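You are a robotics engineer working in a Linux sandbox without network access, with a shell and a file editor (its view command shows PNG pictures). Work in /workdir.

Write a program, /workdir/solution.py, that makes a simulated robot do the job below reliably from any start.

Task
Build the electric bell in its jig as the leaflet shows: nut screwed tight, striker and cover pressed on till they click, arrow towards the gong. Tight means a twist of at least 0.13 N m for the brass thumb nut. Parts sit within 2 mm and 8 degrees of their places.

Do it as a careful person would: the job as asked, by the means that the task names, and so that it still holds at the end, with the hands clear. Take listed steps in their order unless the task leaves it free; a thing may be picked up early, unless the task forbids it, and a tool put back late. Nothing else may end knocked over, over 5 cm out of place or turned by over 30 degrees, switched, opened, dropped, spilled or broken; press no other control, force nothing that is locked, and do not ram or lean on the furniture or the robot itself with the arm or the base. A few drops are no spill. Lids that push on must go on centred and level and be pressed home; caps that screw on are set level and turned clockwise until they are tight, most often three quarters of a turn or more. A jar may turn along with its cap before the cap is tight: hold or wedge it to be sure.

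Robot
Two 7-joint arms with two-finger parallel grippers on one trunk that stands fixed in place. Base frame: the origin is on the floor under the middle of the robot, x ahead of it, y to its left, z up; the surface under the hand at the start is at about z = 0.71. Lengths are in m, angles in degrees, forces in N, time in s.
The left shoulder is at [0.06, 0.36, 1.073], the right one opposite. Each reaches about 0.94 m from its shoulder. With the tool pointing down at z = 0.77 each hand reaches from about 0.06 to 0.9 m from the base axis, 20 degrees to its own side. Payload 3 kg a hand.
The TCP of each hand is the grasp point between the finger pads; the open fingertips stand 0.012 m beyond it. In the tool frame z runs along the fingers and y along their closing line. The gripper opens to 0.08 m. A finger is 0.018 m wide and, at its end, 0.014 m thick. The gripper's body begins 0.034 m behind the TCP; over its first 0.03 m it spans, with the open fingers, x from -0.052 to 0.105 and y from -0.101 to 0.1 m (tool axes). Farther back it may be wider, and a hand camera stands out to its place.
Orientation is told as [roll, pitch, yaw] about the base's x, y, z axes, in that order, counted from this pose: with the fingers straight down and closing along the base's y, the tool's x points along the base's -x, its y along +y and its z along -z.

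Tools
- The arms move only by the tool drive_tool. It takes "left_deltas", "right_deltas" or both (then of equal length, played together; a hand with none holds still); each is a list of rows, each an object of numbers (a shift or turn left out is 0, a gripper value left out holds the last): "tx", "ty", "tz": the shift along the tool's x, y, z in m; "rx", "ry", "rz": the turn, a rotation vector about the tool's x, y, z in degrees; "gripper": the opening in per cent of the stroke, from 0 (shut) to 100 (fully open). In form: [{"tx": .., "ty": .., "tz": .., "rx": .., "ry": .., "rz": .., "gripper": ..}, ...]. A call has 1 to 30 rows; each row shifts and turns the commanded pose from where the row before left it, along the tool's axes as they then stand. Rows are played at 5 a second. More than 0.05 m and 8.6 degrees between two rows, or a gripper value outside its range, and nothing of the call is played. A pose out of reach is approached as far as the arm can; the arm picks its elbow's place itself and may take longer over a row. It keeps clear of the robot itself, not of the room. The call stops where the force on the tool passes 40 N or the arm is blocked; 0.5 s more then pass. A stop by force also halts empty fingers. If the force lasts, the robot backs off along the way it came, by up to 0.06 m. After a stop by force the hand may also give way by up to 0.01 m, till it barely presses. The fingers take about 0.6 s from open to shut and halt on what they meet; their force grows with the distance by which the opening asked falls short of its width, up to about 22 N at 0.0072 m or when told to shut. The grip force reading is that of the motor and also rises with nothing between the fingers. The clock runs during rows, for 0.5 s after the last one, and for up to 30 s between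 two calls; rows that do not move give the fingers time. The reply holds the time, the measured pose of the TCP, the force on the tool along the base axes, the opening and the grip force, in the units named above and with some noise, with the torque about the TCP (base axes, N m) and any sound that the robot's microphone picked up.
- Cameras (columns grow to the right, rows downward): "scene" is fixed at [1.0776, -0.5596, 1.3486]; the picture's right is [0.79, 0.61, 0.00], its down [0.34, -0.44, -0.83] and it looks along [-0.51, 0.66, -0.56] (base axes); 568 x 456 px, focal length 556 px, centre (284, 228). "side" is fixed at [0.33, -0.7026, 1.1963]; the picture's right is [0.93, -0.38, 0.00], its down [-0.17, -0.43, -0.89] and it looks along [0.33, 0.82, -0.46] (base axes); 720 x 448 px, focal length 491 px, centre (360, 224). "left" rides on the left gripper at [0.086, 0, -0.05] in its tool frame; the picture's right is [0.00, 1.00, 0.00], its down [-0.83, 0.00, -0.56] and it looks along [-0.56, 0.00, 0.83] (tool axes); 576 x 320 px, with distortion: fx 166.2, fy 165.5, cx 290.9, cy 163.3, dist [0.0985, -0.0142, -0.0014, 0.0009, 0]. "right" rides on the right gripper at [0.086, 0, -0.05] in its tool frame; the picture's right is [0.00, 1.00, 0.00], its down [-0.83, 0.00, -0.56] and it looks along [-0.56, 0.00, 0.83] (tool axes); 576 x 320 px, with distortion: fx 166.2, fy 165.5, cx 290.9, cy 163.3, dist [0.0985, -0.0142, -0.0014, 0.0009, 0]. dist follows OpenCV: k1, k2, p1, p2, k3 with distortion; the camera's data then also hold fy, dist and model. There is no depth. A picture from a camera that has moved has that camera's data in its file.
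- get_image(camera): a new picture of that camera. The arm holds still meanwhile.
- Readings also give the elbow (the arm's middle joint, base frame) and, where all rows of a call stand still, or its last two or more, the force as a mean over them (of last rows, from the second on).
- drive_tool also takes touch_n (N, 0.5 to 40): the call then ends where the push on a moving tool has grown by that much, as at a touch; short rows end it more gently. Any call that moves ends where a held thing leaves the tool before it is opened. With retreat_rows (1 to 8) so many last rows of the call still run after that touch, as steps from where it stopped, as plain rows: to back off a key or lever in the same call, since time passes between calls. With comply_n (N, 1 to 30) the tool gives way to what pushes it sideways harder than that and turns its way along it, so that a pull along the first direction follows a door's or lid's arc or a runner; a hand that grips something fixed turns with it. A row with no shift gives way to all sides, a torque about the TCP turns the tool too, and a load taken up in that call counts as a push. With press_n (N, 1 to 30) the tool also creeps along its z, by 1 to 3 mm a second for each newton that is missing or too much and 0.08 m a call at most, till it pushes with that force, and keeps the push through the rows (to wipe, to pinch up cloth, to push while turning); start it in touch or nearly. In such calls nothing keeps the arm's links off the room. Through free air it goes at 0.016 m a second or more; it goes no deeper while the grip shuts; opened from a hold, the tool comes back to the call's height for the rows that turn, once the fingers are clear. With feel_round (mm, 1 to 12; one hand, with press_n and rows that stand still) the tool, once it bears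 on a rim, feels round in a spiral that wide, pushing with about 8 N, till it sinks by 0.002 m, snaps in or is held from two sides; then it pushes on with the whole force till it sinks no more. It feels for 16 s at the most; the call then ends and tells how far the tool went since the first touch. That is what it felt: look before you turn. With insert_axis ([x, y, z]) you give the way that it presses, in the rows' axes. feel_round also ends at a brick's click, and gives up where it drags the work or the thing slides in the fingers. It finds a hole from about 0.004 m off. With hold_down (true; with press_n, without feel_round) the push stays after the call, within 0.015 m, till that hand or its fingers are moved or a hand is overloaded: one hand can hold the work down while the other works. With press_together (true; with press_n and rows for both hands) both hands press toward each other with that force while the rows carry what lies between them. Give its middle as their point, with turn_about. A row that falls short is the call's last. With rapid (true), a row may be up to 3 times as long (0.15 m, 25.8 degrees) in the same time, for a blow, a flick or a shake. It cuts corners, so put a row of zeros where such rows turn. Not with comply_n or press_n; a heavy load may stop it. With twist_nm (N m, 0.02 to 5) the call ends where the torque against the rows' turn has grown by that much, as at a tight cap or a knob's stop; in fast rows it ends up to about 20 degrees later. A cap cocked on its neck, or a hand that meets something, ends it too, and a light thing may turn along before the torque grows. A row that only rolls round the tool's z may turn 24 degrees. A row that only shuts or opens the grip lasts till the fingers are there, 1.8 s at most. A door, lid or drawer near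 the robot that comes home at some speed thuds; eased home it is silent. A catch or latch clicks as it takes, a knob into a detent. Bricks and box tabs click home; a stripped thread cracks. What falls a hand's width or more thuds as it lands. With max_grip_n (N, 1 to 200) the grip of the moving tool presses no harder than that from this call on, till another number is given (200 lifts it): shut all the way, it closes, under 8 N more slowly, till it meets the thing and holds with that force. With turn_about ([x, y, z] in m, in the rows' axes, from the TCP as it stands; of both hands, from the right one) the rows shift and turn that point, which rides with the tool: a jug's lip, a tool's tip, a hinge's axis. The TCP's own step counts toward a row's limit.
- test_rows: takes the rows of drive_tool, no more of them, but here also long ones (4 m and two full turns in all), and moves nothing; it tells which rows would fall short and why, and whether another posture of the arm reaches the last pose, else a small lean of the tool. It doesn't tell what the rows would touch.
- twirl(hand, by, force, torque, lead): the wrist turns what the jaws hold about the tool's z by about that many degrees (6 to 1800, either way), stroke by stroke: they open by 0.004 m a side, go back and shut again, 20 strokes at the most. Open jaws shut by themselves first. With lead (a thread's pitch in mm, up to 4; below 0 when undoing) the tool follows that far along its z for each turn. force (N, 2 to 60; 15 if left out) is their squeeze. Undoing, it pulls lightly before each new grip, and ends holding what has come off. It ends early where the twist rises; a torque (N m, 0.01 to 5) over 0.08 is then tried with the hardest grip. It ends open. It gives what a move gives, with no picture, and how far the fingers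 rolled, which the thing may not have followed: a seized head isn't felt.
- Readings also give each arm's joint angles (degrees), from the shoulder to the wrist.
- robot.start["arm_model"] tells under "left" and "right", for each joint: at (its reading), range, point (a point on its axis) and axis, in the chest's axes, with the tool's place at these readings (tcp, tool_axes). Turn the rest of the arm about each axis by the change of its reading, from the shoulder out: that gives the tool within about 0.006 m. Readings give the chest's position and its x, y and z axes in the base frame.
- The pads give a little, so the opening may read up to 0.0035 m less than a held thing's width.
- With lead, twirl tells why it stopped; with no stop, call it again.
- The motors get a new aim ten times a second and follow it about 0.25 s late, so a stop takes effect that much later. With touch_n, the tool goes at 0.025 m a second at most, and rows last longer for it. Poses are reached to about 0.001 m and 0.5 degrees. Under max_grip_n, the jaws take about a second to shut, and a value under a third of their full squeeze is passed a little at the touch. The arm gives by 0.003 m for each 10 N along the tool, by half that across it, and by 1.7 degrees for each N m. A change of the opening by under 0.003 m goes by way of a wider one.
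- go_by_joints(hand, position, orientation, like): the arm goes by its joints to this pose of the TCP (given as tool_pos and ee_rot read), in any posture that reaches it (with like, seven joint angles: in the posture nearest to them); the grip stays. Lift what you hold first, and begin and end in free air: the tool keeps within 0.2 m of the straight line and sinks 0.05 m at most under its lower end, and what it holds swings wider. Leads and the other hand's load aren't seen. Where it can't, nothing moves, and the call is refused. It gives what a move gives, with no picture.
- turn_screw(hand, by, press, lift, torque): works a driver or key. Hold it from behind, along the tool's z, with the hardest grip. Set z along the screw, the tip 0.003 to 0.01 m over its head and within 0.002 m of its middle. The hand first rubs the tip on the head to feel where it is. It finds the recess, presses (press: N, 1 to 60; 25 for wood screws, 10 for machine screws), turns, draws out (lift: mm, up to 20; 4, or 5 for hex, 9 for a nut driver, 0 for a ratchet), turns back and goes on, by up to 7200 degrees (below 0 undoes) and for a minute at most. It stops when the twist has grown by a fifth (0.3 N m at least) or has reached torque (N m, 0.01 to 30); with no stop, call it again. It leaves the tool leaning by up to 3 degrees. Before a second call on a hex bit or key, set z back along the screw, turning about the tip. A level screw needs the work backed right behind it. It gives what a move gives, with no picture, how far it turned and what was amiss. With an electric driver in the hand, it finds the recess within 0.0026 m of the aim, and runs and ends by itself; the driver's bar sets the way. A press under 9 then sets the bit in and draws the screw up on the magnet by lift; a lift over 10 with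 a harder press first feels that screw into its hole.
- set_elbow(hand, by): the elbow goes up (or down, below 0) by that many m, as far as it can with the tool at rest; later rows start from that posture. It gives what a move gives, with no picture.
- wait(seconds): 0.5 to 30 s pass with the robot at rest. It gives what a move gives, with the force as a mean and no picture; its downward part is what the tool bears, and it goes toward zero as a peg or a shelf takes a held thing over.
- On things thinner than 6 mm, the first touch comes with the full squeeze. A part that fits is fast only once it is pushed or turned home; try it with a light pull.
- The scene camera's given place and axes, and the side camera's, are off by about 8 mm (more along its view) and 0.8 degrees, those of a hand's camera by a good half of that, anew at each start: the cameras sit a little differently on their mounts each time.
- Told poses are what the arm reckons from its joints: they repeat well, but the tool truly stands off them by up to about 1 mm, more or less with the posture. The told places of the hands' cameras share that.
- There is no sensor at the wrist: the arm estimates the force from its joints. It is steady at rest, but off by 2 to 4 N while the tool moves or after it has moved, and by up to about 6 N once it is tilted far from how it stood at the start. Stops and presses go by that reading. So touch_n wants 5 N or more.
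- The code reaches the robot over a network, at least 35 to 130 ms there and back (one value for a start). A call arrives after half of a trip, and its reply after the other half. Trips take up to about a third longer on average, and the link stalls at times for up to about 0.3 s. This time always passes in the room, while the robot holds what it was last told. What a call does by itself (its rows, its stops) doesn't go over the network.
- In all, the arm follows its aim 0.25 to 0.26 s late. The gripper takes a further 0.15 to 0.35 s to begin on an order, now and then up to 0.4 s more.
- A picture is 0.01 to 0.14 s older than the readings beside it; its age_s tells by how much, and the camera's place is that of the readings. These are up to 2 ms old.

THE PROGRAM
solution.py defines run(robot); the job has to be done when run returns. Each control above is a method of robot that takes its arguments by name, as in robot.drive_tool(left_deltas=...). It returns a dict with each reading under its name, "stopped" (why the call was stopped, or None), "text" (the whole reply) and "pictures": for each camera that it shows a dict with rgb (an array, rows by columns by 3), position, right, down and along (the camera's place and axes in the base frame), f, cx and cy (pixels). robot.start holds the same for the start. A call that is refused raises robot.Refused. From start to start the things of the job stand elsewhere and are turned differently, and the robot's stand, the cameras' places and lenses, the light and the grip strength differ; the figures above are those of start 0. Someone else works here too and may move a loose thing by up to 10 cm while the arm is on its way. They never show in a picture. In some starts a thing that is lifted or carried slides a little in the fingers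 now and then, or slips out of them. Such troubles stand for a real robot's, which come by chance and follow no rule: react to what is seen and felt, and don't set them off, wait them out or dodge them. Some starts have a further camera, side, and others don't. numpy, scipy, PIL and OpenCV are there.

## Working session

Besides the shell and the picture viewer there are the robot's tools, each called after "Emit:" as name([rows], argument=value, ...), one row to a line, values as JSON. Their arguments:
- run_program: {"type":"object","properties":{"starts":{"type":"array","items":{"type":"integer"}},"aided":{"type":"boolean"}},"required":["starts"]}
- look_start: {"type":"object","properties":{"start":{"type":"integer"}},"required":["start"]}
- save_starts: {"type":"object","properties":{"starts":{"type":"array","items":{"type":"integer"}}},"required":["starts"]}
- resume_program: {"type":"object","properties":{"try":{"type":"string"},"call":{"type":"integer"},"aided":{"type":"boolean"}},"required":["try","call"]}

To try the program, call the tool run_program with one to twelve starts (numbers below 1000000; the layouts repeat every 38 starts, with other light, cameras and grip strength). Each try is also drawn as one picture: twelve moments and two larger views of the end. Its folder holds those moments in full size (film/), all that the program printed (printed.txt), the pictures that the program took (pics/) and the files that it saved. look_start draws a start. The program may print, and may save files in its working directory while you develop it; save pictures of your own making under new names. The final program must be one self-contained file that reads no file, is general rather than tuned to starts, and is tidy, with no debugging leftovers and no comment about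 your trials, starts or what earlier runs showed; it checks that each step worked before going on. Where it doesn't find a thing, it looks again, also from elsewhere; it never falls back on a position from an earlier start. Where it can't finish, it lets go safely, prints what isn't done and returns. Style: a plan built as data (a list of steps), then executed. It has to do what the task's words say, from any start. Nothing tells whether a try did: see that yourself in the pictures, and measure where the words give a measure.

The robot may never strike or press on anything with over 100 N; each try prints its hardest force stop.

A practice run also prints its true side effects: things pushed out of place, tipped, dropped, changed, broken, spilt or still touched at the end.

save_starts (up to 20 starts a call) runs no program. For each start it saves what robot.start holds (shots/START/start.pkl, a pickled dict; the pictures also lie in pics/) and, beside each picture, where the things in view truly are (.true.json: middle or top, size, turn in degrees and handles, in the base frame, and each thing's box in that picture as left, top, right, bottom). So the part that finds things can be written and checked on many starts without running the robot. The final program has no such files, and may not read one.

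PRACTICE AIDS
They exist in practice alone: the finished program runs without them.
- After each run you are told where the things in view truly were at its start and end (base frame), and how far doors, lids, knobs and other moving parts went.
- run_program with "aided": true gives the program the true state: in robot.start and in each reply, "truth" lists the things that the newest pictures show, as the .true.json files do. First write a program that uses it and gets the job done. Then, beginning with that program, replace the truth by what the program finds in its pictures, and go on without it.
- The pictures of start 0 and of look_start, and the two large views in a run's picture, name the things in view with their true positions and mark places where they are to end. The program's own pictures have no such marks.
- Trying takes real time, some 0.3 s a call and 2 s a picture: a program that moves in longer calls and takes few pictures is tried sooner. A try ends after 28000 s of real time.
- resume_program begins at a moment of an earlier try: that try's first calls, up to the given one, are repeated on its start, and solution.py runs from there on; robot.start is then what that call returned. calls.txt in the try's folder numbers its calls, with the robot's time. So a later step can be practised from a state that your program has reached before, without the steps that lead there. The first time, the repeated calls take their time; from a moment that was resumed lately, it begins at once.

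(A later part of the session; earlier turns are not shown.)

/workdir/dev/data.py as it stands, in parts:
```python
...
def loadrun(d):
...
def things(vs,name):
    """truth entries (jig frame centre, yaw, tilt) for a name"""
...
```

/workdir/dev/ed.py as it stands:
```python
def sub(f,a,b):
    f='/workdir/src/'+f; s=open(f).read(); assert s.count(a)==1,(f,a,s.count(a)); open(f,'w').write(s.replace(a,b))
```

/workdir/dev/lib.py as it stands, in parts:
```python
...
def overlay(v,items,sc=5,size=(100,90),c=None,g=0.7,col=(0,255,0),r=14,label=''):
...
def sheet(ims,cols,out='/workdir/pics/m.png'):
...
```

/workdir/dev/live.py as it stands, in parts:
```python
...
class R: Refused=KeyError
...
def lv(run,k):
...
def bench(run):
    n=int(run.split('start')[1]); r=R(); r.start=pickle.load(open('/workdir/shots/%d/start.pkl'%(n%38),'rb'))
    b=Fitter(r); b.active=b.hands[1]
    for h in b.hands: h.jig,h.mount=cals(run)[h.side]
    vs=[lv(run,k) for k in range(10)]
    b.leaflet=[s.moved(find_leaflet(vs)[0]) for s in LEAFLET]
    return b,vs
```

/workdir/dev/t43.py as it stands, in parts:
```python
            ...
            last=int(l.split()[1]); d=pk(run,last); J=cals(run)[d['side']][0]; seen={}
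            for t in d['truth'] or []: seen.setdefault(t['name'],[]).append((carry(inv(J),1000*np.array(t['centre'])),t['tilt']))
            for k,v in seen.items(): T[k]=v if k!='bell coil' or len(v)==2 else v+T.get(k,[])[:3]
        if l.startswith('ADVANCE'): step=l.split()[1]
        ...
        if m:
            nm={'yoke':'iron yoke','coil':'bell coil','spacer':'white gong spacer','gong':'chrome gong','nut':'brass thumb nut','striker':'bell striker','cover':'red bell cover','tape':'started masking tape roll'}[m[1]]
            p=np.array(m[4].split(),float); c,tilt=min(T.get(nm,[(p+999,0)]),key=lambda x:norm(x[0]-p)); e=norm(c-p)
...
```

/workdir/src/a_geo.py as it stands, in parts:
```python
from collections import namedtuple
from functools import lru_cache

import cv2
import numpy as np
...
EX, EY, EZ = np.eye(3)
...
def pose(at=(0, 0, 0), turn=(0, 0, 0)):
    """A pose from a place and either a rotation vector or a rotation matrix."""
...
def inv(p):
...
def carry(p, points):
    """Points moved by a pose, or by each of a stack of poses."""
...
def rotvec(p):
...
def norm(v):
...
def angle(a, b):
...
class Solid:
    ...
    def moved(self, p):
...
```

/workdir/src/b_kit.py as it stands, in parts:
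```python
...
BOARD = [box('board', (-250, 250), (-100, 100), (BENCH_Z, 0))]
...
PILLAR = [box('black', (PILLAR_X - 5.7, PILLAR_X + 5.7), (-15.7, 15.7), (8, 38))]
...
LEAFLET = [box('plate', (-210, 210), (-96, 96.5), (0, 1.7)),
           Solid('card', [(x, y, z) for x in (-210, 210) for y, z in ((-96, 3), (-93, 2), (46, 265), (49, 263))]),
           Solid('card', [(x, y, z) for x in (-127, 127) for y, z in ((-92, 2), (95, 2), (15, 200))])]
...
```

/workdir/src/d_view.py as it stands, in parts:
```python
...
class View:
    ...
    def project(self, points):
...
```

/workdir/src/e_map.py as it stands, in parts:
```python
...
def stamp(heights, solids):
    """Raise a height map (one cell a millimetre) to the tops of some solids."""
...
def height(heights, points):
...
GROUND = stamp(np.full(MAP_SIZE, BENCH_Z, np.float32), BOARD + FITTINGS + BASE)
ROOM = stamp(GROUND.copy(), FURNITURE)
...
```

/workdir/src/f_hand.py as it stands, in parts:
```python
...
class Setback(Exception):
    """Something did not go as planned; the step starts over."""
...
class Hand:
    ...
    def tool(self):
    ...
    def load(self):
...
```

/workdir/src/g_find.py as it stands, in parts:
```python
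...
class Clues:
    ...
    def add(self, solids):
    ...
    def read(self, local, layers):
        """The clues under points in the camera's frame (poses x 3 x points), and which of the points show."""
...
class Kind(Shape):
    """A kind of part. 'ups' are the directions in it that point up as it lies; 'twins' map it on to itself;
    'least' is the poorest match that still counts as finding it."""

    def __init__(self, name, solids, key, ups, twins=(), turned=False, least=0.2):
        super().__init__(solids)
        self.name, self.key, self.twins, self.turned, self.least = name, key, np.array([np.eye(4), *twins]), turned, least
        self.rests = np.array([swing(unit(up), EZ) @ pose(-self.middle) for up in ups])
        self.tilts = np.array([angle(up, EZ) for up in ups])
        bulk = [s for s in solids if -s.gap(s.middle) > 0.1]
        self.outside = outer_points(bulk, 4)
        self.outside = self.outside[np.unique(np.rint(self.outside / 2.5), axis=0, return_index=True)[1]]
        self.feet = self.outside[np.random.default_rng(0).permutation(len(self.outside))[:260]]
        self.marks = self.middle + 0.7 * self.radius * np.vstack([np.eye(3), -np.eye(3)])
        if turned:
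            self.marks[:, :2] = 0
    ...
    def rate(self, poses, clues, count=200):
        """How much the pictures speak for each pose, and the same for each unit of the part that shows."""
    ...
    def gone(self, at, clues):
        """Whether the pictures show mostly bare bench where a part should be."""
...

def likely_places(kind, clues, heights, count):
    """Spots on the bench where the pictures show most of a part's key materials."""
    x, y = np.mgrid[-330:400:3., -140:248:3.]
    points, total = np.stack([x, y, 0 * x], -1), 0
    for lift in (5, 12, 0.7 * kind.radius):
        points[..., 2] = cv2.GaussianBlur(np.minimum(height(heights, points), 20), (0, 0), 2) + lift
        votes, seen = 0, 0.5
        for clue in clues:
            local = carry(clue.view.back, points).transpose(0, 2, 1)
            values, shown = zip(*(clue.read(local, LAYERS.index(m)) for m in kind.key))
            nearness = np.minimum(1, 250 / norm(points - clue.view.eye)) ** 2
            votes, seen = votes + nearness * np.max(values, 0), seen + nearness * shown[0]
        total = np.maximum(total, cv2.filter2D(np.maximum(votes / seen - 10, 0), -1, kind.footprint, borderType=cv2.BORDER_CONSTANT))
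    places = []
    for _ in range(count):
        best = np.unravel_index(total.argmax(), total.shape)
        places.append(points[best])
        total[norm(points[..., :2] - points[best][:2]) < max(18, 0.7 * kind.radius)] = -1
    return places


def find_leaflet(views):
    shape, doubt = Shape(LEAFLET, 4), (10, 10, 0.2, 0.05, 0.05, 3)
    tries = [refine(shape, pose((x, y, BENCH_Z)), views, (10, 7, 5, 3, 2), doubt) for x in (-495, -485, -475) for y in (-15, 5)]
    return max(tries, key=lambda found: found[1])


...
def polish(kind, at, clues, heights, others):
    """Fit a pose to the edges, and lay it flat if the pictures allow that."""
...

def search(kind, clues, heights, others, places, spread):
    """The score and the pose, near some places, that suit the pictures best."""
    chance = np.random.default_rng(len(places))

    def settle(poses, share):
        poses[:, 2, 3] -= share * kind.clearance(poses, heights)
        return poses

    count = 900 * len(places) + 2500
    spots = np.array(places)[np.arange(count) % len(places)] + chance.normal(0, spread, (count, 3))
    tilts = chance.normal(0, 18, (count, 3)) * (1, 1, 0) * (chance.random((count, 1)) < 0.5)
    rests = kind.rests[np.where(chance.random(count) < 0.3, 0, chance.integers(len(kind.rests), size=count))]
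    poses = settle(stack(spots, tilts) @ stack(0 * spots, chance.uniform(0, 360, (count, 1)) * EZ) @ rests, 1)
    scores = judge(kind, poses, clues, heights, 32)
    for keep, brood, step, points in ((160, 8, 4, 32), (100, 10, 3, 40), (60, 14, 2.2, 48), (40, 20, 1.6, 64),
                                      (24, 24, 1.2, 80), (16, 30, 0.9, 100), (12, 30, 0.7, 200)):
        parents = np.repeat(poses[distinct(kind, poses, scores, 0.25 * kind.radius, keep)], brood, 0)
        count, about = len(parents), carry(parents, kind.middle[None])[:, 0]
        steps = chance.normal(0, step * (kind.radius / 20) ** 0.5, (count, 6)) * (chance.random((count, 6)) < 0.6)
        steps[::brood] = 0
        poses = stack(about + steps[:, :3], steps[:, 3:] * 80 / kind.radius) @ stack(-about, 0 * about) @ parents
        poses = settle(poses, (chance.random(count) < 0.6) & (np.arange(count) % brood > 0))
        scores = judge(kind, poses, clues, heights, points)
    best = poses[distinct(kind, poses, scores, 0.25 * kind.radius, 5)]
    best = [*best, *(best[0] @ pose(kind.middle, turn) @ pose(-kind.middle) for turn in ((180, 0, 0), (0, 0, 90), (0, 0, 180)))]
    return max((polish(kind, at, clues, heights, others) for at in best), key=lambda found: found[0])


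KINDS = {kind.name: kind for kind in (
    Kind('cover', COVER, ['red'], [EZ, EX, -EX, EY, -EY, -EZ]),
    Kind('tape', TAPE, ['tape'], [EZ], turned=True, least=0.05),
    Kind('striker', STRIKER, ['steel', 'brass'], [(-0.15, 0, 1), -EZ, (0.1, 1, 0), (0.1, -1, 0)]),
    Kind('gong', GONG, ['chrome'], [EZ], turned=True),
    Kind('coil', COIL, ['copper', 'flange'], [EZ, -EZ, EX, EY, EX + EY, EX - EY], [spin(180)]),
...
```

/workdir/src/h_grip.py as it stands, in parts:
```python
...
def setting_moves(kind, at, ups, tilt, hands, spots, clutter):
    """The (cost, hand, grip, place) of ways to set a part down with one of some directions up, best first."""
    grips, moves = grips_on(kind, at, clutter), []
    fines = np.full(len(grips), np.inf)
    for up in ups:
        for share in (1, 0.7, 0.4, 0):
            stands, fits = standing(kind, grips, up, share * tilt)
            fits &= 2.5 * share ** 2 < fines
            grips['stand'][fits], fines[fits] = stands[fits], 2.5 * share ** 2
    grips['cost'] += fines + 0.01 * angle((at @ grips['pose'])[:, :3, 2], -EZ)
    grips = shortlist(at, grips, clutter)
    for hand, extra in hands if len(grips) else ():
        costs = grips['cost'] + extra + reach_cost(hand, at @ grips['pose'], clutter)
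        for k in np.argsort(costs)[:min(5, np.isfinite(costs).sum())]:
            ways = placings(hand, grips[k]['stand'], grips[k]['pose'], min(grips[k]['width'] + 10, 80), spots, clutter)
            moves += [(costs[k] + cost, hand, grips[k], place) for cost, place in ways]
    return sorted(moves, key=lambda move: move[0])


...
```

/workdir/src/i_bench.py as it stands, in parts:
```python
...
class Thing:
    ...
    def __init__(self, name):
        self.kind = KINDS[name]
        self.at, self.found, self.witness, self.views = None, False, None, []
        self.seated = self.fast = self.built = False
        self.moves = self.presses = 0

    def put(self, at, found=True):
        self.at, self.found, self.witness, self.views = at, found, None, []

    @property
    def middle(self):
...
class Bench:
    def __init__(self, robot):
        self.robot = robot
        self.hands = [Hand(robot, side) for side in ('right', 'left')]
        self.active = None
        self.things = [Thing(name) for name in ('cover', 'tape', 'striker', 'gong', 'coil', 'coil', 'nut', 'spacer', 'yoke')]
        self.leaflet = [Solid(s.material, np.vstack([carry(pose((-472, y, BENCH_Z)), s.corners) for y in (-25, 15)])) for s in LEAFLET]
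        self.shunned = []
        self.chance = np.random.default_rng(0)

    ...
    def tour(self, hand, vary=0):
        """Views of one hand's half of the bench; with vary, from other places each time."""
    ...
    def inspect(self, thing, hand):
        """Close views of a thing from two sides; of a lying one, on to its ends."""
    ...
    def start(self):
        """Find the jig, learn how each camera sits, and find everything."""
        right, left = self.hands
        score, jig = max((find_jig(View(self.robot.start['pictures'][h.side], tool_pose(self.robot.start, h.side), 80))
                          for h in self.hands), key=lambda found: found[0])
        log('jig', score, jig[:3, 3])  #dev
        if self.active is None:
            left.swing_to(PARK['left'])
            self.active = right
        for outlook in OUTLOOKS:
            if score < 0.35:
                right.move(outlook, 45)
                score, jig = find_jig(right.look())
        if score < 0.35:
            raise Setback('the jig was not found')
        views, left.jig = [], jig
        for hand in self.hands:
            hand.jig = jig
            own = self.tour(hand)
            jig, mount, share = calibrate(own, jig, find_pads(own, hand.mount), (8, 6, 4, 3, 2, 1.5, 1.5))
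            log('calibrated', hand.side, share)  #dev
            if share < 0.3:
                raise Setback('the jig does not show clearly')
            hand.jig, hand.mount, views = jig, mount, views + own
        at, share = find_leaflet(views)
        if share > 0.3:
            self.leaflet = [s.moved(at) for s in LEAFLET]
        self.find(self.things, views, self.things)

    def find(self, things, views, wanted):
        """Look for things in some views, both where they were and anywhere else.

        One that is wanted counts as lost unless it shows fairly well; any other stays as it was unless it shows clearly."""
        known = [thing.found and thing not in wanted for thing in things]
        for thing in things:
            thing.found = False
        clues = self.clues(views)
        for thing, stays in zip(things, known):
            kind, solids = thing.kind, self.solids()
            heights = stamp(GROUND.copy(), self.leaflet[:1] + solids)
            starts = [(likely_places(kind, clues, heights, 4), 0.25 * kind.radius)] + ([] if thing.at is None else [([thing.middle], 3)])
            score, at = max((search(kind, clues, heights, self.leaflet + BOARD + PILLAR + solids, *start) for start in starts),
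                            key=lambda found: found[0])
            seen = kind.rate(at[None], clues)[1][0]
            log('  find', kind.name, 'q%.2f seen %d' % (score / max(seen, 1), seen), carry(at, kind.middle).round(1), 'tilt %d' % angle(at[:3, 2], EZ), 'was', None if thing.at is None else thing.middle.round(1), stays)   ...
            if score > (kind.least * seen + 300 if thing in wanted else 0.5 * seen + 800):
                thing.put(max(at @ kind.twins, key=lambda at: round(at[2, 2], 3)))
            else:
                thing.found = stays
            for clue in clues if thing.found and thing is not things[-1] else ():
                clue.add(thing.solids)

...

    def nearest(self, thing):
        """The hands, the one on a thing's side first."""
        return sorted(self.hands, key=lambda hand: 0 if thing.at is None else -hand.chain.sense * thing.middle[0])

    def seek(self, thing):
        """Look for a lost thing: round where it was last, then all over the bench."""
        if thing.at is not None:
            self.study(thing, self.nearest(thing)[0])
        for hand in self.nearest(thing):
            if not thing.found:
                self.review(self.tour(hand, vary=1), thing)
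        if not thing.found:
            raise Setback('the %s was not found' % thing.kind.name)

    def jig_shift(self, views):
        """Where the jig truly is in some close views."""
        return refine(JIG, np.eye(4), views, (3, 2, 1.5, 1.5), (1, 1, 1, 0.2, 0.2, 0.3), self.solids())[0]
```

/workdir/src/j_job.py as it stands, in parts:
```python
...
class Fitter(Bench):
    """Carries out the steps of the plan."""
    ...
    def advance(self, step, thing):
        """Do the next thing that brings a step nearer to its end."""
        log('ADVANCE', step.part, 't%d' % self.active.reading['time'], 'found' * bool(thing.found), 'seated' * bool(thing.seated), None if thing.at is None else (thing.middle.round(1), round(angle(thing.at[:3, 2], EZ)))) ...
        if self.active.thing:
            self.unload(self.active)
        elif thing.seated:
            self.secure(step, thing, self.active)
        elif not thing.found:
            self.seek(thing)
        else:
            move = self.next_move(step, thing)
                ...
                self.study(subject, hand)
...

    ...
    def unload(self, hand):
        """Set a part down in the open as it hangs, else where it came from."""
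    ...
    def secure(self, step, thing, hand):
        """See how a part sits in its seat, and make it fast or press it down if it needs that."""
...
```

```bash
cd /workdir/dev; sed -i "s/t\['tilt'\]))$/t.get('tilt',0)))/" t43.py; python3 t43.py 015
```

```text
start0 v9 None tape q 0.08 seen 28884 err 7 tilt 1 0 olderr None False
start17 v9 None striker q -0.20 seen 3891 err 327 tilt 95 23 olderr None False
start17 v11 yoke coil q 0.37 seen 400 err 230 tilt 102 0 olderr 186 True
start17 v13 yoke striker q 0.21 seen 8068 err 12 tilt 163 23 olderr None False
start17 v13 yoke nut q 1.18 seen 1592 err 271 tilt 17 0 olderr 2 True
start17 v14 yoke striker q 0.53 seen 6347 err 11 tilt 8 23 olderr None False
start17 v15 yoke striker q 1.29 seen 841 err 282 tilt 11 23 olderr None False
start17 v16 yoke striker q 0.39 seen 2027 err 159 tilt 163 23 olderr None False
start17 v16 yoke coil q 1.27 seen 2645 err 328 tilt 83 0 olderr 1 True
start17 v18 gone coil [-277.29  205.25   -0.17]
start17 v18 yoke striker q 0.29 seen 2229 err 110 tilt 45 23 olderr None False
start17 v18 yoke coil q 0.88 seen 2420 err 330 tilt 83 0 olderr 328 False
start17 v19 yoke striker q 0.55 seen 2732 err 117 tilt 23 23 olderr None False
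start17 v19 yoke coil q 0.53 seen 1759 err 331 tilt 102 0 olderr 330 True
start17 v20 yoke striker q 0.43 seen 2642 err 207 tilt 30 23 olderr None False
start17 v20 yoke coil q 0.71 seen 4331 err 225 tilt 141 0 olderr 413 True
start17 v21 yoke coil q 0.94 seen 1789 err 220 tilt 125 0 olderr 294 True
start17 v21 yoke nut q 0.53 seen 825 err 273 tilt 48 0 olderr 271 True
start17 v23 yoke coil q 0.20 seen 8631 err 228 tilt 71 0 olderr 225 True
start17 v24 yoke coil q 0.20 seen 6839 err 223 tilt 99 0 olderr 225 True
start17 v25 yoke coil q 0.38 seen 1384 err 221 tilt 147 0 olderr 225 True
start17 v27 yoke coil q -0.13 seen 1881 err 239 tilt 38 0 olderr 225 True
start17 v28 yoke coil q 0.97 seen 2753 err 207 tilt 119 0 olderr 225 True
start17 v29 gone coil [-64.65  87.28  14.57]
start17 v29 yoke coil q 0.40 seen 2847 err 247 tilt 162 0 olderr 207 False
start17 v69 nut nut q 0.20 seen 839 err 179 tilt 35 0 olderr 271 False
start17 v71 nut nut q 0.04 seen 4286 err 269 tilt 73 0 olderr 271 False
start18 v9 None striker q 0.43 seen 12025 err 1 tilt 38 42 olderr None False
start18 v51 striker striker q 0.57 seen 14638 err 0 tilt 40 40 olderr 0 False
start3 v9 None tape q 0.21 seen 25164 err 8 tilt 2 0 olderr None False
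start37 v9 None tape q 0.06 seen 20310 err 11 tilt 0 0 olderr None False
start37 v9 None striker q 1.15 seen 20774 err 1 tilt 8 19 olderr None False
start6 v13 yoke yoke q 0.62 seen 10127 err 20 tilt 46 97 olderr 2 False
start7 v9 None gong q 0.78 seen 10361 err 5 tilt 17 22 olderr None False
start7 v20 yoke gong q 0.29 seen 4211 err 4 tilt 23 22 olderr 4 True
start7 v22 yoke gong q 1.11 seen 1492 err 29 tilt 54 22 olderr 4 True
start7 v23 gone gong [224.07  93.31  28.23]
start7 v23 yoke gong q 0.98 seen 4118 err 4 tilt 23 22 olderr 29 False
start7 v32 yoke gong q 0.19 seen 173 err 14 tilt 14 21 olderr 4 True
start7 v44 coil gong q 0.55 seen 343 err 16 tilt 13 21 olderr 4 True
start7 v48 spacer gong q 0.82 seen 4823 err 16 tilt 9 21 olderr 4 True
start7 v50 spacer gong q 0.94 seen 9755 err 6 tilt 0 21 olderr 16 True
start7 v51 spacer gong q 0.47 seen 3016 err 20 tilt 25 21 olderr 6 True
start7 v54 spacer gong q 0.63 seen 528 err 594 tilt 57 21 olderr 6 True
```

```bash
cd /workdir/dev; python3 - <<'P'
from ed import sub
sub('g_find.py','''    """A kind of part. 'ups' are the directions in it that point up as it lies; 'twins' map it on to itself;
    'least' is the poorest match that still counts as finding it."""

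    def __init__(self, name, solids, key, ups, twins=(), turned=False, least=0.2):
        super().__init__(solids)
        self.name, self.key, self.twins, self.turned, self.least = name, key, np.array([np.eye(4), *twins]), turned, least
''','''    """A kind of part. 'ups' are the directions in it that point up as it lies; 'twins' map it on to itself."""

    def __init__(self, name, solids, key, ups, twins=(), turned=False):
        super().__init__(solids)
        self.name, self.key, self.twins, self.turned = name, key, np.array([np.eye(4), *twins]), turned
''')
sub('g_find.py',"turned=True, least=0.05)","turned=True)")
sub('g_find.py','''def likely_places(kind, clues, heights, count):
    """Spots on the bench where the pictures show most of a part's key materials."""''','''def likely_places(kind, clues, heights, count, near=None):
    """Spots on the bench, or within a hand's move of a place, where the pictures show most of a part's key materials."""''')
sub('g_find.py','''    places = []
    for _ in range(count):
        best = np.unravel_index(total.argmax(), total.shape)
        places.append(points[best])
''','''    total[(height(ROOM, points) > 60) | (False if near is None else norm(points - near) > 125)] = -1
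    places = []
    while len(places) < count and total.max() > 0:
        best = np.unravel_index(total.argmax(), total.shape)
        places.append(points[best])
''')
sub('g_find.py','''def search(kind, clues, heights, others, places, spread):
    """The score and the pose, near some places, that suit the pictures best."""
    chance = np.random.default_rng(len(places))
''','''def search(kind, clues, heights, others, place, spread, chance):
    """The score and the pose, near a place, that suit the pictures best."""
''')
sub('g_find.py','''    count = 900 * len(places) + 2500
    spots = np.array(places)[np.arange(count) % len(places)] + chance.normal(0, spread, (count, 3))
''','''    count = 3500
    spots = chance.normal(place, spread, (count, 3))
''')
sub('g_find.py','''    return max((polish(kind, at, clues, heights, others) for at in best), key=lambda found: found[0])
''','''    return max((polish(kind, at, clues, heights, others) for at in best), key=itemgetter(0))


def locate(kind, clues, heights, others, last, anywhere, chance):
    """The best score and pose for a part, and how much of it shows: sought where it was last, then at likely places."""
    fits, places = [], []
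    if last is not None:
        fits.append(polish(kind, last, clues, heights, others))
        places.append((carry(last, kind.middle), 3))
    places += [(place, 0.25 * kind.radius) for place in likely_places(kind, clues, heights, 2 + 3 * anywhere, None if anywhere else places[0][0])]
    score, at, seen = 0, last, 0
    for number, place in enumerate(places):
        fits.append(search(kind, clues, heights, others, *place, chance))
        score, at = max(fits, key=itemgetter(0))
        seen = kind.rate(at[None], clues)[1][0]
        if score > seen + 2000 and (number or last is None):
            break
    return score, at, seen
''')
sub('a_geo.py',"from functools import lru_cache\n","from functools import lru_cache\nfrom operator import itemgetter\n")
s=open('/workdir/src/i_bench.py').read()
a=s.index('    def find(self, things'); b=s.index('    def nearest(self')
s=s[:a]+'''    def find(self, things, views, wanted, bar):
        """Look for things in some views. A wanted one that shows where it was needs only a fair match, and is lost without it.
        Elsewhere it has to pass the bar. Any other thing stays as it was unless it shows clearly, and not too far off."""
        known = [thing.found and thing not in wanted for thing in things]
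        for thing in things:
            thing.found = False
        clues = self.clues(views)
        for thing, stays in zip(things, known):
            kind, solids = thing.kind, self.solids()
            heights = stamp(GROUND.copy(), self.leaflet[:1] + solids)
            score, at, seen = locate(kind, clues, heights, self.leaflet + BOARD + PILLAR + solids, thing.at, thing in wanted, self.chance)
            log('  find', kind.name, 'q%.2f seen %d' % (score / max(seen, 1), seen), None if at is None else carry(at, kind.middle).round(1), 'tilt %d' % (-1 if at is None else angle(at[:3, 2], EZ)), 'was', None if thing.at is None else thing.middle.round(1), stays)  #dev
            if thing not in wanted:
                least = 0.6 * seen + 2000
            elif thing.at is not None and norm(carry(at, kind.middle) - thing.middle) < 15:
                least = 0.2 * seen + 300
            else:
                least = bar * seen + 1200
            thing.found = stays
            if score > least:
                thing.put(max(at @ kind.twins, key=lambda at: round(at[2, 2], 3)))
            for clue in clues if thing.found and thing is not things[-1] else ():
                clue.add(thing.solids)

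    def review(self, views, *wanted, bar=0.6):
        """Bring the places of the loose things up to date from some views."""
        others = [thing for thing in self.loose if thing not in wanted and thing.at is not None]
        clues, doubted = self.clues(views, *self.loose), []
        for thing in others:
            if thing.found and thing.kind.gone(thing.at, clues):
                log('  gone', thing.kind.name, thing.middle)  #dev
                thing.put(thing.at, False)
            total, seen = thing.kind.rate(thing.at[None], clues) if thing.found else (-np.inf, 0)
            if total < 0.1 * seen - 300:
                doubted.append(thing)
        del clues
        if wanted or doubted:
            self.find([thing for thing in self.things if thing in wanted or thing in doubted], views, wanted, bar)

    def study(self, thing, hand):
        """Take a close look at a thing; the hand can then go for it, unless it has moved out of the middle of the views."""
        spot, views = thing.middle, self.inspect(thing, hand)
        if views:
            self.review(views, thing)
        if thing.found and norm(thing.middle - spot) < 30:
            thing.witness, thing.views = hand, views

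'''+s[b:]
a=s.index('    def seek(self'); b=s.index('    def jig_shift')
s=s[:a]+'''    def seek(self, thing):
        """Look for a lost thing: round where it was last, then all over the bench."""
        thing.sought, views = True, []
        if thing.at is not None:
            self.study(thing, self.nearest(thing)[0])
        for hand, bar in zip(self.nearest(thing), (0.8, 0.25)):
            if not thing.found:
                views += self.tour(hand, vary=1)
                self.review(views, thing, bar=bar)
        if not thing.found:
            raise Setback('the %s was not found' % thing.kind.name)

'''+s[b:]
s=s.replace("self.find(self.things, views, self.things)","self.find(self.things, views, self.things, 0.25)")
s=s.replace("('cover', 'tape', 'striker', 'gong', 'coil', 'coil', 'nut', 'spacer', 'yoke')","('tape', 'cover', 'gong', 'coil', 'coil', 'striker', 'nut', 'spacer', 'yoke')")
s=s.replace("self.seated = self.fast = self.built = False","self.sought = self.seated = self.fast = self.built = False")
s=s.replace("""        self.at, self.found, self.witness, self.views = at, found, None, []
""","""        self.at, self.found, self.witness, self.views = at, found, None, []
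        self.sought &= not found
""")
open('/workdir/src/i_bench.py','w').write(s)
sub('j_job.py','''        if self.active.thing:
            self.unload(self.active)
        elif thing.seated:
            self.secure(step, thing, self.active)
        elif not thing.found:
            self.seek(thing)
''','''        lost = [other for other in self.loose if not other.found and (other is thing or not other.sought)]
        if self.active.thing:
            self.unload(self.active)
        elif thing.seated:
            self.secure(step, thing, self.active)
        elif lost:
            self.seek(lost[0])
''')
P
sed -i 's/key=lambda found: found\[0\]/key=itemgetter(0)/; s/key=lambda found: found\[1\]/key=itemgetter(1)/; s/key=lambda move: move\[0\]/key=itemgetter(0)/' ../src/*.py
cat > t44.py <<'P'
from live import *
import data
NM={'yoke':'iron yoke','coil':'bell coil','spacer':'white gong spacer','gong':'chrome gong','nut':'brass thumb nut','striker':'bell striker','cover':'red bell cover','tape':'started masking tape roll'}
Q=[]
def log(*a):
    if a[0]=='  find': Q.append(a[2].split()[0][1:])
lib.log=log
for a in sys.argv[1:]:
    if '_' in a: b,vs=bench(a); tv=vs
    else:
        n=int(a); r=R(); r.start=pickle.load(open('/workdir/shots/%d/start.pkl'%n,'rb')); b=Fitter(r); b.active=b.hands[1]
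        tv=vs=[v for v in data.loadrun(n) if v.tag=='survey']
        for v in vs: v.jig=v.J
        b.leaflet=[s.moved(find_leaflet(vs)[0]) for s in LEAFLET]
    t0=time.time(); Q.clear(); b.find(b.things,vs,b.things,0.25); out=[]
    for t,q in zip(b.things,Q):
        tr=[(carry(inv(v.jig),1000*np.array(x['centre'])),x.get('tilt',0)) for v in tv for x in v.d['truth'] or [] if x['name']==NM[t.kind.name]]
        if not t.found: out.append('%s LOST %s'%(t.kind.name,q)); continue
        if not tr: out.append('%s %s ?'%(t.kind.name,q)); continue
        c,tilt=min(tr,key=lambda x:norm(x[0]-t.middle)); e=norm(c-t.middle); my=angle(t.at[:3,2],EZ); dt=abs(my-tilt)
        if t.kind.name=='spacer': dt=min(dt,abs(180-my-tilt))
        out.append('%s %s'%(t.kind.name[:3],q)+(' <<e%.0f t%d/%d>>'%(e,my,tilt) if e>3 or dt>6 else ''))
    print(a,'%ds'%(time.time()-t0),' | '.join(out),flush=True)
P
cat > all2.sh <<'P'
export OMP_NUM_THREADS=1 OPENBLAS_NUM_THREADS=1; python3 $1 0 5 6 7 8 9 11 13 015_start0 015_start3 015_start4 015_start6 > /tmp/a.txt 2>&1 & python3 $1 14 17 18 19 25 29 33 37 015_start7 015_start17 015_start18 015_start37 > /tmp/b.txt 2>&1; wait; cat /tmp/a.txt /tmp/b.txt
P
time bash all2.sh t44.py
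```

```text
Still running in the background as job /tmp/bash_jobs.1000/9f4c9f4386ab (pid 6675).
```

```bash
cat /tmp/bash_jobs.1000/9f4c9f4386ab/stdout /tmp/bash_jobs.1000/9f4c9f4386ab/stderr; cd /workdir; grep -h -A3 "in hand" runs/015_start*/log.txt | grep "in hand\|TRUE" | paste - - | sed 's/ \+/ /g' | awk '{print}' | cut -c1-220 | python3 -c "
import sys,re
for l in sys.stdin:
    m=re.search(r'slip \[(.*?)\] fit \[(.*?)\] tilt (\S+) mine (\d+) (\d+)',l)
    if not m: continue
    import numpy as np
    t=np.array(m[1].split(),float); f=np.array(m[2].split(),float)
    if np.linalg.norm(t)>1.8 or np.linalg.norm(f)>1.8 or abs(int(m[4])-int(m[5]))>4 or abs(float(m[3])-int(m[4]))>4: print(l.strip())
"
```

```text
0 47s tap 0.72 | cov 2.69 | gon 1.43 | coi 1.74 | coi 1.01 | str 1.10 | nut 2.12 | spa 2.16 | yok 1.44
5 65s tap 0.57 | cov 2.58 | gon 1.60 | coi 1.85 | coi 1.18 | str 1.03 | nut 0.90 <<e1 t83/90>> | spa 1.50 | yok 0.69
6 49s tap 1.01 | cov 2.60 | gon 0.98 | coi 1.28 | coi 1.75 | str 1.73 | nut 2.05 | spa 2.06 | yok 0.99
7 66s tap 0.55 | cov 2.62 | gon 0.76 <<e4 t18/22>> | coi 1.87 | coi 1.09 | str 1.41 | nut 2.02 | spa 1.69 | yok 0.90
8 62s tap 1.01 | cov 2.73 | gon 1.89 | coi 1.59 | coi 0.85 | str 0.89 | nut 1.81 | spa 2.01 | yok 1.28
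9 53s tap 0.95 | cov 2.07 | gon 2.14 | coi 1.78 | coi 1.43 | str 1.33 | nut 1.84 | spa 2.23 | yok 1.36
11 56s tap 0.91 | cov 2.84 | gon 1.78 | coi 1.77 | coi 1.57 | str 1.06 | nut 1.22 | spa 1.50 | yok 1.05
13 79s tap 0.86 | cov 2.56 | gon 1.76 | coi 1.88 | coi 1.13 | str 1.02 | nut 1.25 | spa 2.17 | yok 1.13
015_start0 59s tap 0.74 | cov 2.70 | gon 1.42 | coi 1.75 | coi 1.00 | str 1.11 | nut 2.19 | spa 2.14 | yok 1.45
015_start3 52s tap 0.48 | cov 2.57 | gon 1.85 | coi 2.05 | coi 1.60 | str 1.09 | nut 2.02 | spa 1.63 | yok 1.39
015_start4 58s tap 0.96 | cov 2.82 | gon 1.90 | coi 2.06 | coi 1.14 | str 1.17 | nut 1.94 | spa 1.92 | yok 1.23
015_start6 55s tap 1.04 | cov 2.90 | gon 1.06 | coi 1.23 | coi 1.87 | str 1.76 | nut 2.06 | spa 2.01 | yok 1.03
14 47s tap 1.02 | cov 2.81 | gon 1.87 | coi 2.22 | coil LOST 0.36 | str 1.15 | nut 1.66 | spa 1.70 | yok 1.14
17 50s tap 0.96 | cov 2.75 | gon 1.98 | coi 1.66 | coi 1.53 | str 0.85 | nut 1.92 | spa 1.52 | yok 1.01
18 46s tap 0.93 | cov 2.58 | gon 1.84 | coi 1.42 | coi 1.66 | str 0.42 | nut 1.67 | spa 1.75 | yok 1.41
19 56s tap 0.42 | cov 2.64 | gon 1.82 | coi 1.43 | coi 1.22 | str 1.83 | nut 2.21 | spa 1.67 | yok 0.77
25 40s tap 1.01 | cov 2.72 | gon 1.97 | coi 1.73 | coi 1.68 | str 1.23 | nut 2.14 | spa 2.14 | yok 1.29
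29 60s tap 0.94 | cov 2.71 | gon 1.78 | coi 1.50 | coi 1.28 | str 1.24 | nut 1.70 | spa 2.09 | yok 1.24
33 35s tape LOST 0.03 | cov 2.48 | gon 1.49 | coi 1.38 | coi 2.10 | str 1.25 | nut 2.20 | spa 2.17 | yok 1.32
37 35s tape LOST 0.13 | cov 2.39 | gon 2.10 | coi 1.70 | coi 1.56 | str 1.31 | nut 1.62 | spa 1.65 | yok 1.50
015_start7 88s tap 0.58 | cov 2.64 | gon 0.75 <<e5 t19/22>> | coi 1.94 | coi 1.22 | str 1.40 | nut 1.99 | spa 1.68 | yok 0.93
015_start17 63s tap 0.94 | cov 2.78 | gon 1.99 | coi 1.70 | coi 1.57 | str 0.97 | nut 1.93 | spa 1.52 | yok 1.20
015_start18 43s tap 0.96 | cov 2.59 | gon 1.85 | coi 1.40 | coi 1.67 | str 0.42 | nut 1.76 | spa 1.76 | yok 1.45
015_start37 47s tape LOST 0.17 | cov 2.60 | gon 2.06 | coi 1.64 | coi 1.57 | str 1.27 | nut 1.64 | spa 1.57 | yok 1.41

real	12m24.554s
user	22m58.407s
sys	0m2.319s
in hand [0.32 0.44 0.37 0.46 0.43] [[0.5, 0.1, -0.0, -5.2], [-3.4, -0.1, 0.7, 2.4]]	 TRUE slip [-0.4 -0.5 -0.6] fit [-0.1 0.1 -0.1] tilt 0 mine 0 5
in hand [0.91 0.9 0.86 0.91 0.7 ] [[1.3, -0.1, -0.2, -2.0], [1.2, 0.0, -0.2, -2.4]]	 TRUE slip [ 1.2 -0.3 -1. ] fit [ 0.5 -0.1 -0.2] tilt 5 mine 0 2
in hand [0.4 0.46 0.59 0.51 0.51] [[0.9, 0.2, -0.5, -1.1], [-0.6, 0.2, 1.8, -8.4]]	 TRUE slip [ 0. -0.8 0.6] fit [-1.6 0.1 1.7] tilt 1 mine 0 9
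in hand [0.07 0.76 0.77 0.78 0.72] [[0.5, 0.1, 0.6, -0.7], [-0.8, 0.1, 3.3, 0.7]]	 TRUE slip [-0.6 0.1 3.1] fit [-0.6 -0.1 3.3] tilt 1 mine 0 1
in hand [1.22 1.52 1.52 1.41 1.48] [[0.1, 0.0, -0.4, -0.3], [2.1, -0.1, -2.6, -11.1]]	 TRUE slip [ 0.8 -0.6 0. ] fit [ 0.4 -0. -1.4] tilt 10 mine 10 16
in hand [1.33 1.51 1.6 1.51 1.53] [[0.2, 0.0, -0.2, -1.3], [-5.6, -0.2, 7.4, -28.4]]	 TRUE slip [ 0. -0.7 -0.4] fit [-8.2 -0.3 2.3] tilt 98 mine 97 125
in hand [0.87 0.81 0.93 0.87 0.95] [[-0.1, -0.1, -0.0, 0.0], [-2.7, -0.3, -0.0, 4.1]]	 TRUE slip [ 8.1 0.5 -1.8] fit [-0.1 -0.1 -0. ] tilt 98 mine 125 125
in hand [1.02 1.16 1.15 1.18 1.2 ] [[-0.1, -0.1, -0.5, -0.0], [-1.0, -0.1, 0.9, -3.2]]	 TRUE slip [ 0.1 -0.3 -0.6] fit [-1.8 -0.1 0.6] tilt 13 mine 12 15
in hand [0.36 0.6 0.57 0.62 0.6 ] [[1.0, 0.1, -0.6, -2.3], [-3.8, 0.2, 1.0, 2.1]]	 TRUE slip [0.7 1.2 0.1] fit [-2.1 0. 1.7] tilt 0 mine 0 7
in hand [0.71 0.73 0.58 0.71 0.7 ] [[0.4, 0.0, -0.2, -0.1], [0.9, 0.0, -0.5, -0.4]]	 TRUE slip [ 2.8 1.1 -2.3] fit [ 0.4 0. -0.2] tilt 7 mine 0 0
in hand [0.21 0.74 0.72 0.84 0.72] [[0.2, -0.1, 0.0, -0.2], [0.6, -0.0, -0.1, -8.8]]	 TRUE slip [ 0.4 -0. -0.1] fit [-0.8 -0. -0.6] tilt 171 mine 9 0
in hand [0.33 0.36 0.32 0.34 0.28] [[-0.4, -0.1, -0.4, -1.7], [-1.3, -0.0, 0.2, -1.9]]	 TRUE slip [0.1 0.1 0.2] fit [-0.6 -0. -0.4] tilt 179 mine 0 1
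```

```bash
cd /workdir/dev; cat > t45.py <<'P'
from live import *
import data
ims=[]
for a in ('33','015_start37','015_start3'):
    if '_' in a: b,vs=bench(a)
    else:
        vs=[v for v in data.loadrun(int(a)) if v.tag=='survey']
        for v in vs: v.jig=v.J
    tr=[(carry(inv(v.jig),1000*np.array(x['centre'])),x) for v in vs for x in v.d['truth'] or [] if x['name']=='started masking tape roll']
    c,x=tr[0]; print(a,c,x['size'],x.get('tilt'))
    T=pose(c-(0,0,4))
    best=sorted(vs,key=lambda v:norm(v.project(c[None])[0]-v.centre)+norm(v.eye-c)*.3)[:3]
    ims+=[overlay(v,[(KINDS['tape'],T)],3,(150,120),c,r=8) for v in best]
sheet(ims,3)
P
python3 t45.py
```

```text
33 [139.76 190.63  -9.89] [0.092, 0.092, 0.008] 0
015_start37 [140.02 191.27 -10.6 ] [0.092, 0.092, 0.008] 0
015_start3 [138.54 193.33  -9.89] [0.092, 0.092, 0.008] 0
```

View /workdir/pics/m.png

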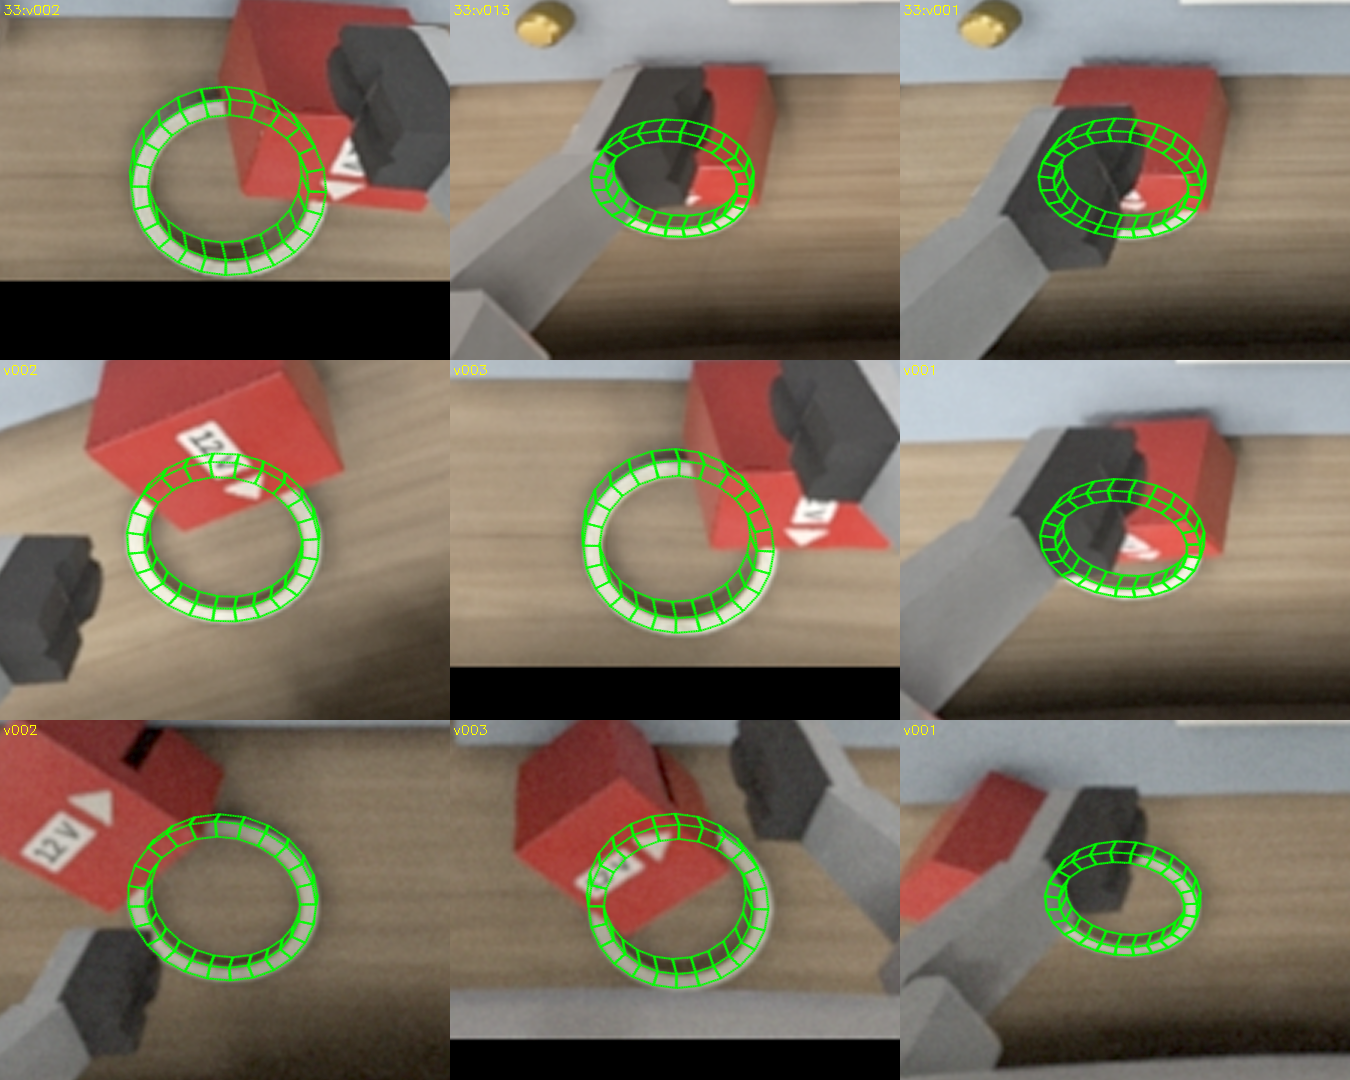

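```bash
cd /workdir/dev; python3 - <<'P'
from ed import sub
sub('i_bench.py',"('tape', 'cover', 'gong',","('cover', 'tape', 'gong',")
sub('i_bench.py',"heights = stamp(GROUND.copy(), self.leaflet[:1] + solids)","heights = GROUND if kind.name == 'tape' else stamp(GROUND.copy(), self.leaflet[:1] + solids)")
P
sed 's/b.find(b.things,vs,b.things,0.25)/b.find(b.things[:2],vs,b.things,0.25)/' t44.py > t46.py;  export OMP_NUM_THREADS=1 OPENBLAS_NUM_THREADS=1; (python3 t46.py 33 37 19 0 7 > /tmp/a.txt & python3 t46.py 015_start37 015_start3 5 015_start7 > /tmp/b.txt; wait); cat /tmp/a.txt /tmp/b.txt
cat > t47.py <<'P'
from live import *
import re
def cases():
    for f in sorted(glob.glob('/workdir/runs/01[45]_start*/h*.pkl')):
        run=f.split('/')[-2]; n,name,before,after=pickle.load(open(f,'rb')); yield run,n,name,before,after
if __name__=='__main__':
    ims=[]
    for run,n,name,before,after in cases():
        k=KINDS[name]; d=after@inv(before)
        if norm(carry(after,k.middle)-carry(before,k.middle))>1.8 or norm(rotvec(d))>5:
            v=lv(run,n); print(run,n,name,(carry(after,k.middle)-carry(before,k.middle)).round(1),rotvec(d).round(1))
            c=v.project(carry(v.tool@before,k.middle)[None])[0]
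            ims+=[overlay(v,[(k,v.tool@T)],3,(110,100),c,r=7,label=run[9:]) for T in (before,after)]
    sheet(ims,6)
P
python3 t47.py
```

```text
33 12s cov 2.60 | tap 0.73
37 10s cov 2.50 | tap 0.78
19 11s cov 2.73 | tap 0.56
0 14s cov 2.75 | tap 0.93
7 11s cov 2.69 | tap 0.94
015_start37 13s cov 2.62 | tap 0.87
015_start3 14s cov 2.66 | tap 0.84
5 13s cov 2.60 | tap 0.66
015_start7 13s cov 2.70 | tap 0.96
014_start0 26 coil [ 3.  -0.1 -4.8] [  0.1 -17.3  -0.1]
014_start0 52 nut [-7.2  0.   4.8] [ 0.  9. -0.]
015_start17 21 yoke [-5.6 -0.2  3.6] [  0.1 -11.9  -0.3]
015_start17 33 yoke [-0.1  0.1 -0.1] [ 0.1 -5.2  0.1]
015_start18 13 yoke [-1.6  0.1  1.7] [ 0.2 -8.4  0.1]
015_start3 29 coil [-0.6 -0.1  3.3] [0.5 0.7 0.2]
015_start4 25 coil [ 0.4 -0.  -1.4] [ 0.2 -5.3 -0.1]
015_start7 17 yoke [-8.2 -0.3  2.3] [ -0.4 -28.4   0.7]
015_start7 22 yoke [-1.8 -0.1  0.6] [ 0.2 -3.2 -0.2]
015_start7 29 yoke [-2.1  0.   1.7] [ 0.3 -7.  -0.1]
015_start7 48 spacer [-0.8 -0.  -0.6] [-0.1 -8.8  0.1]
```

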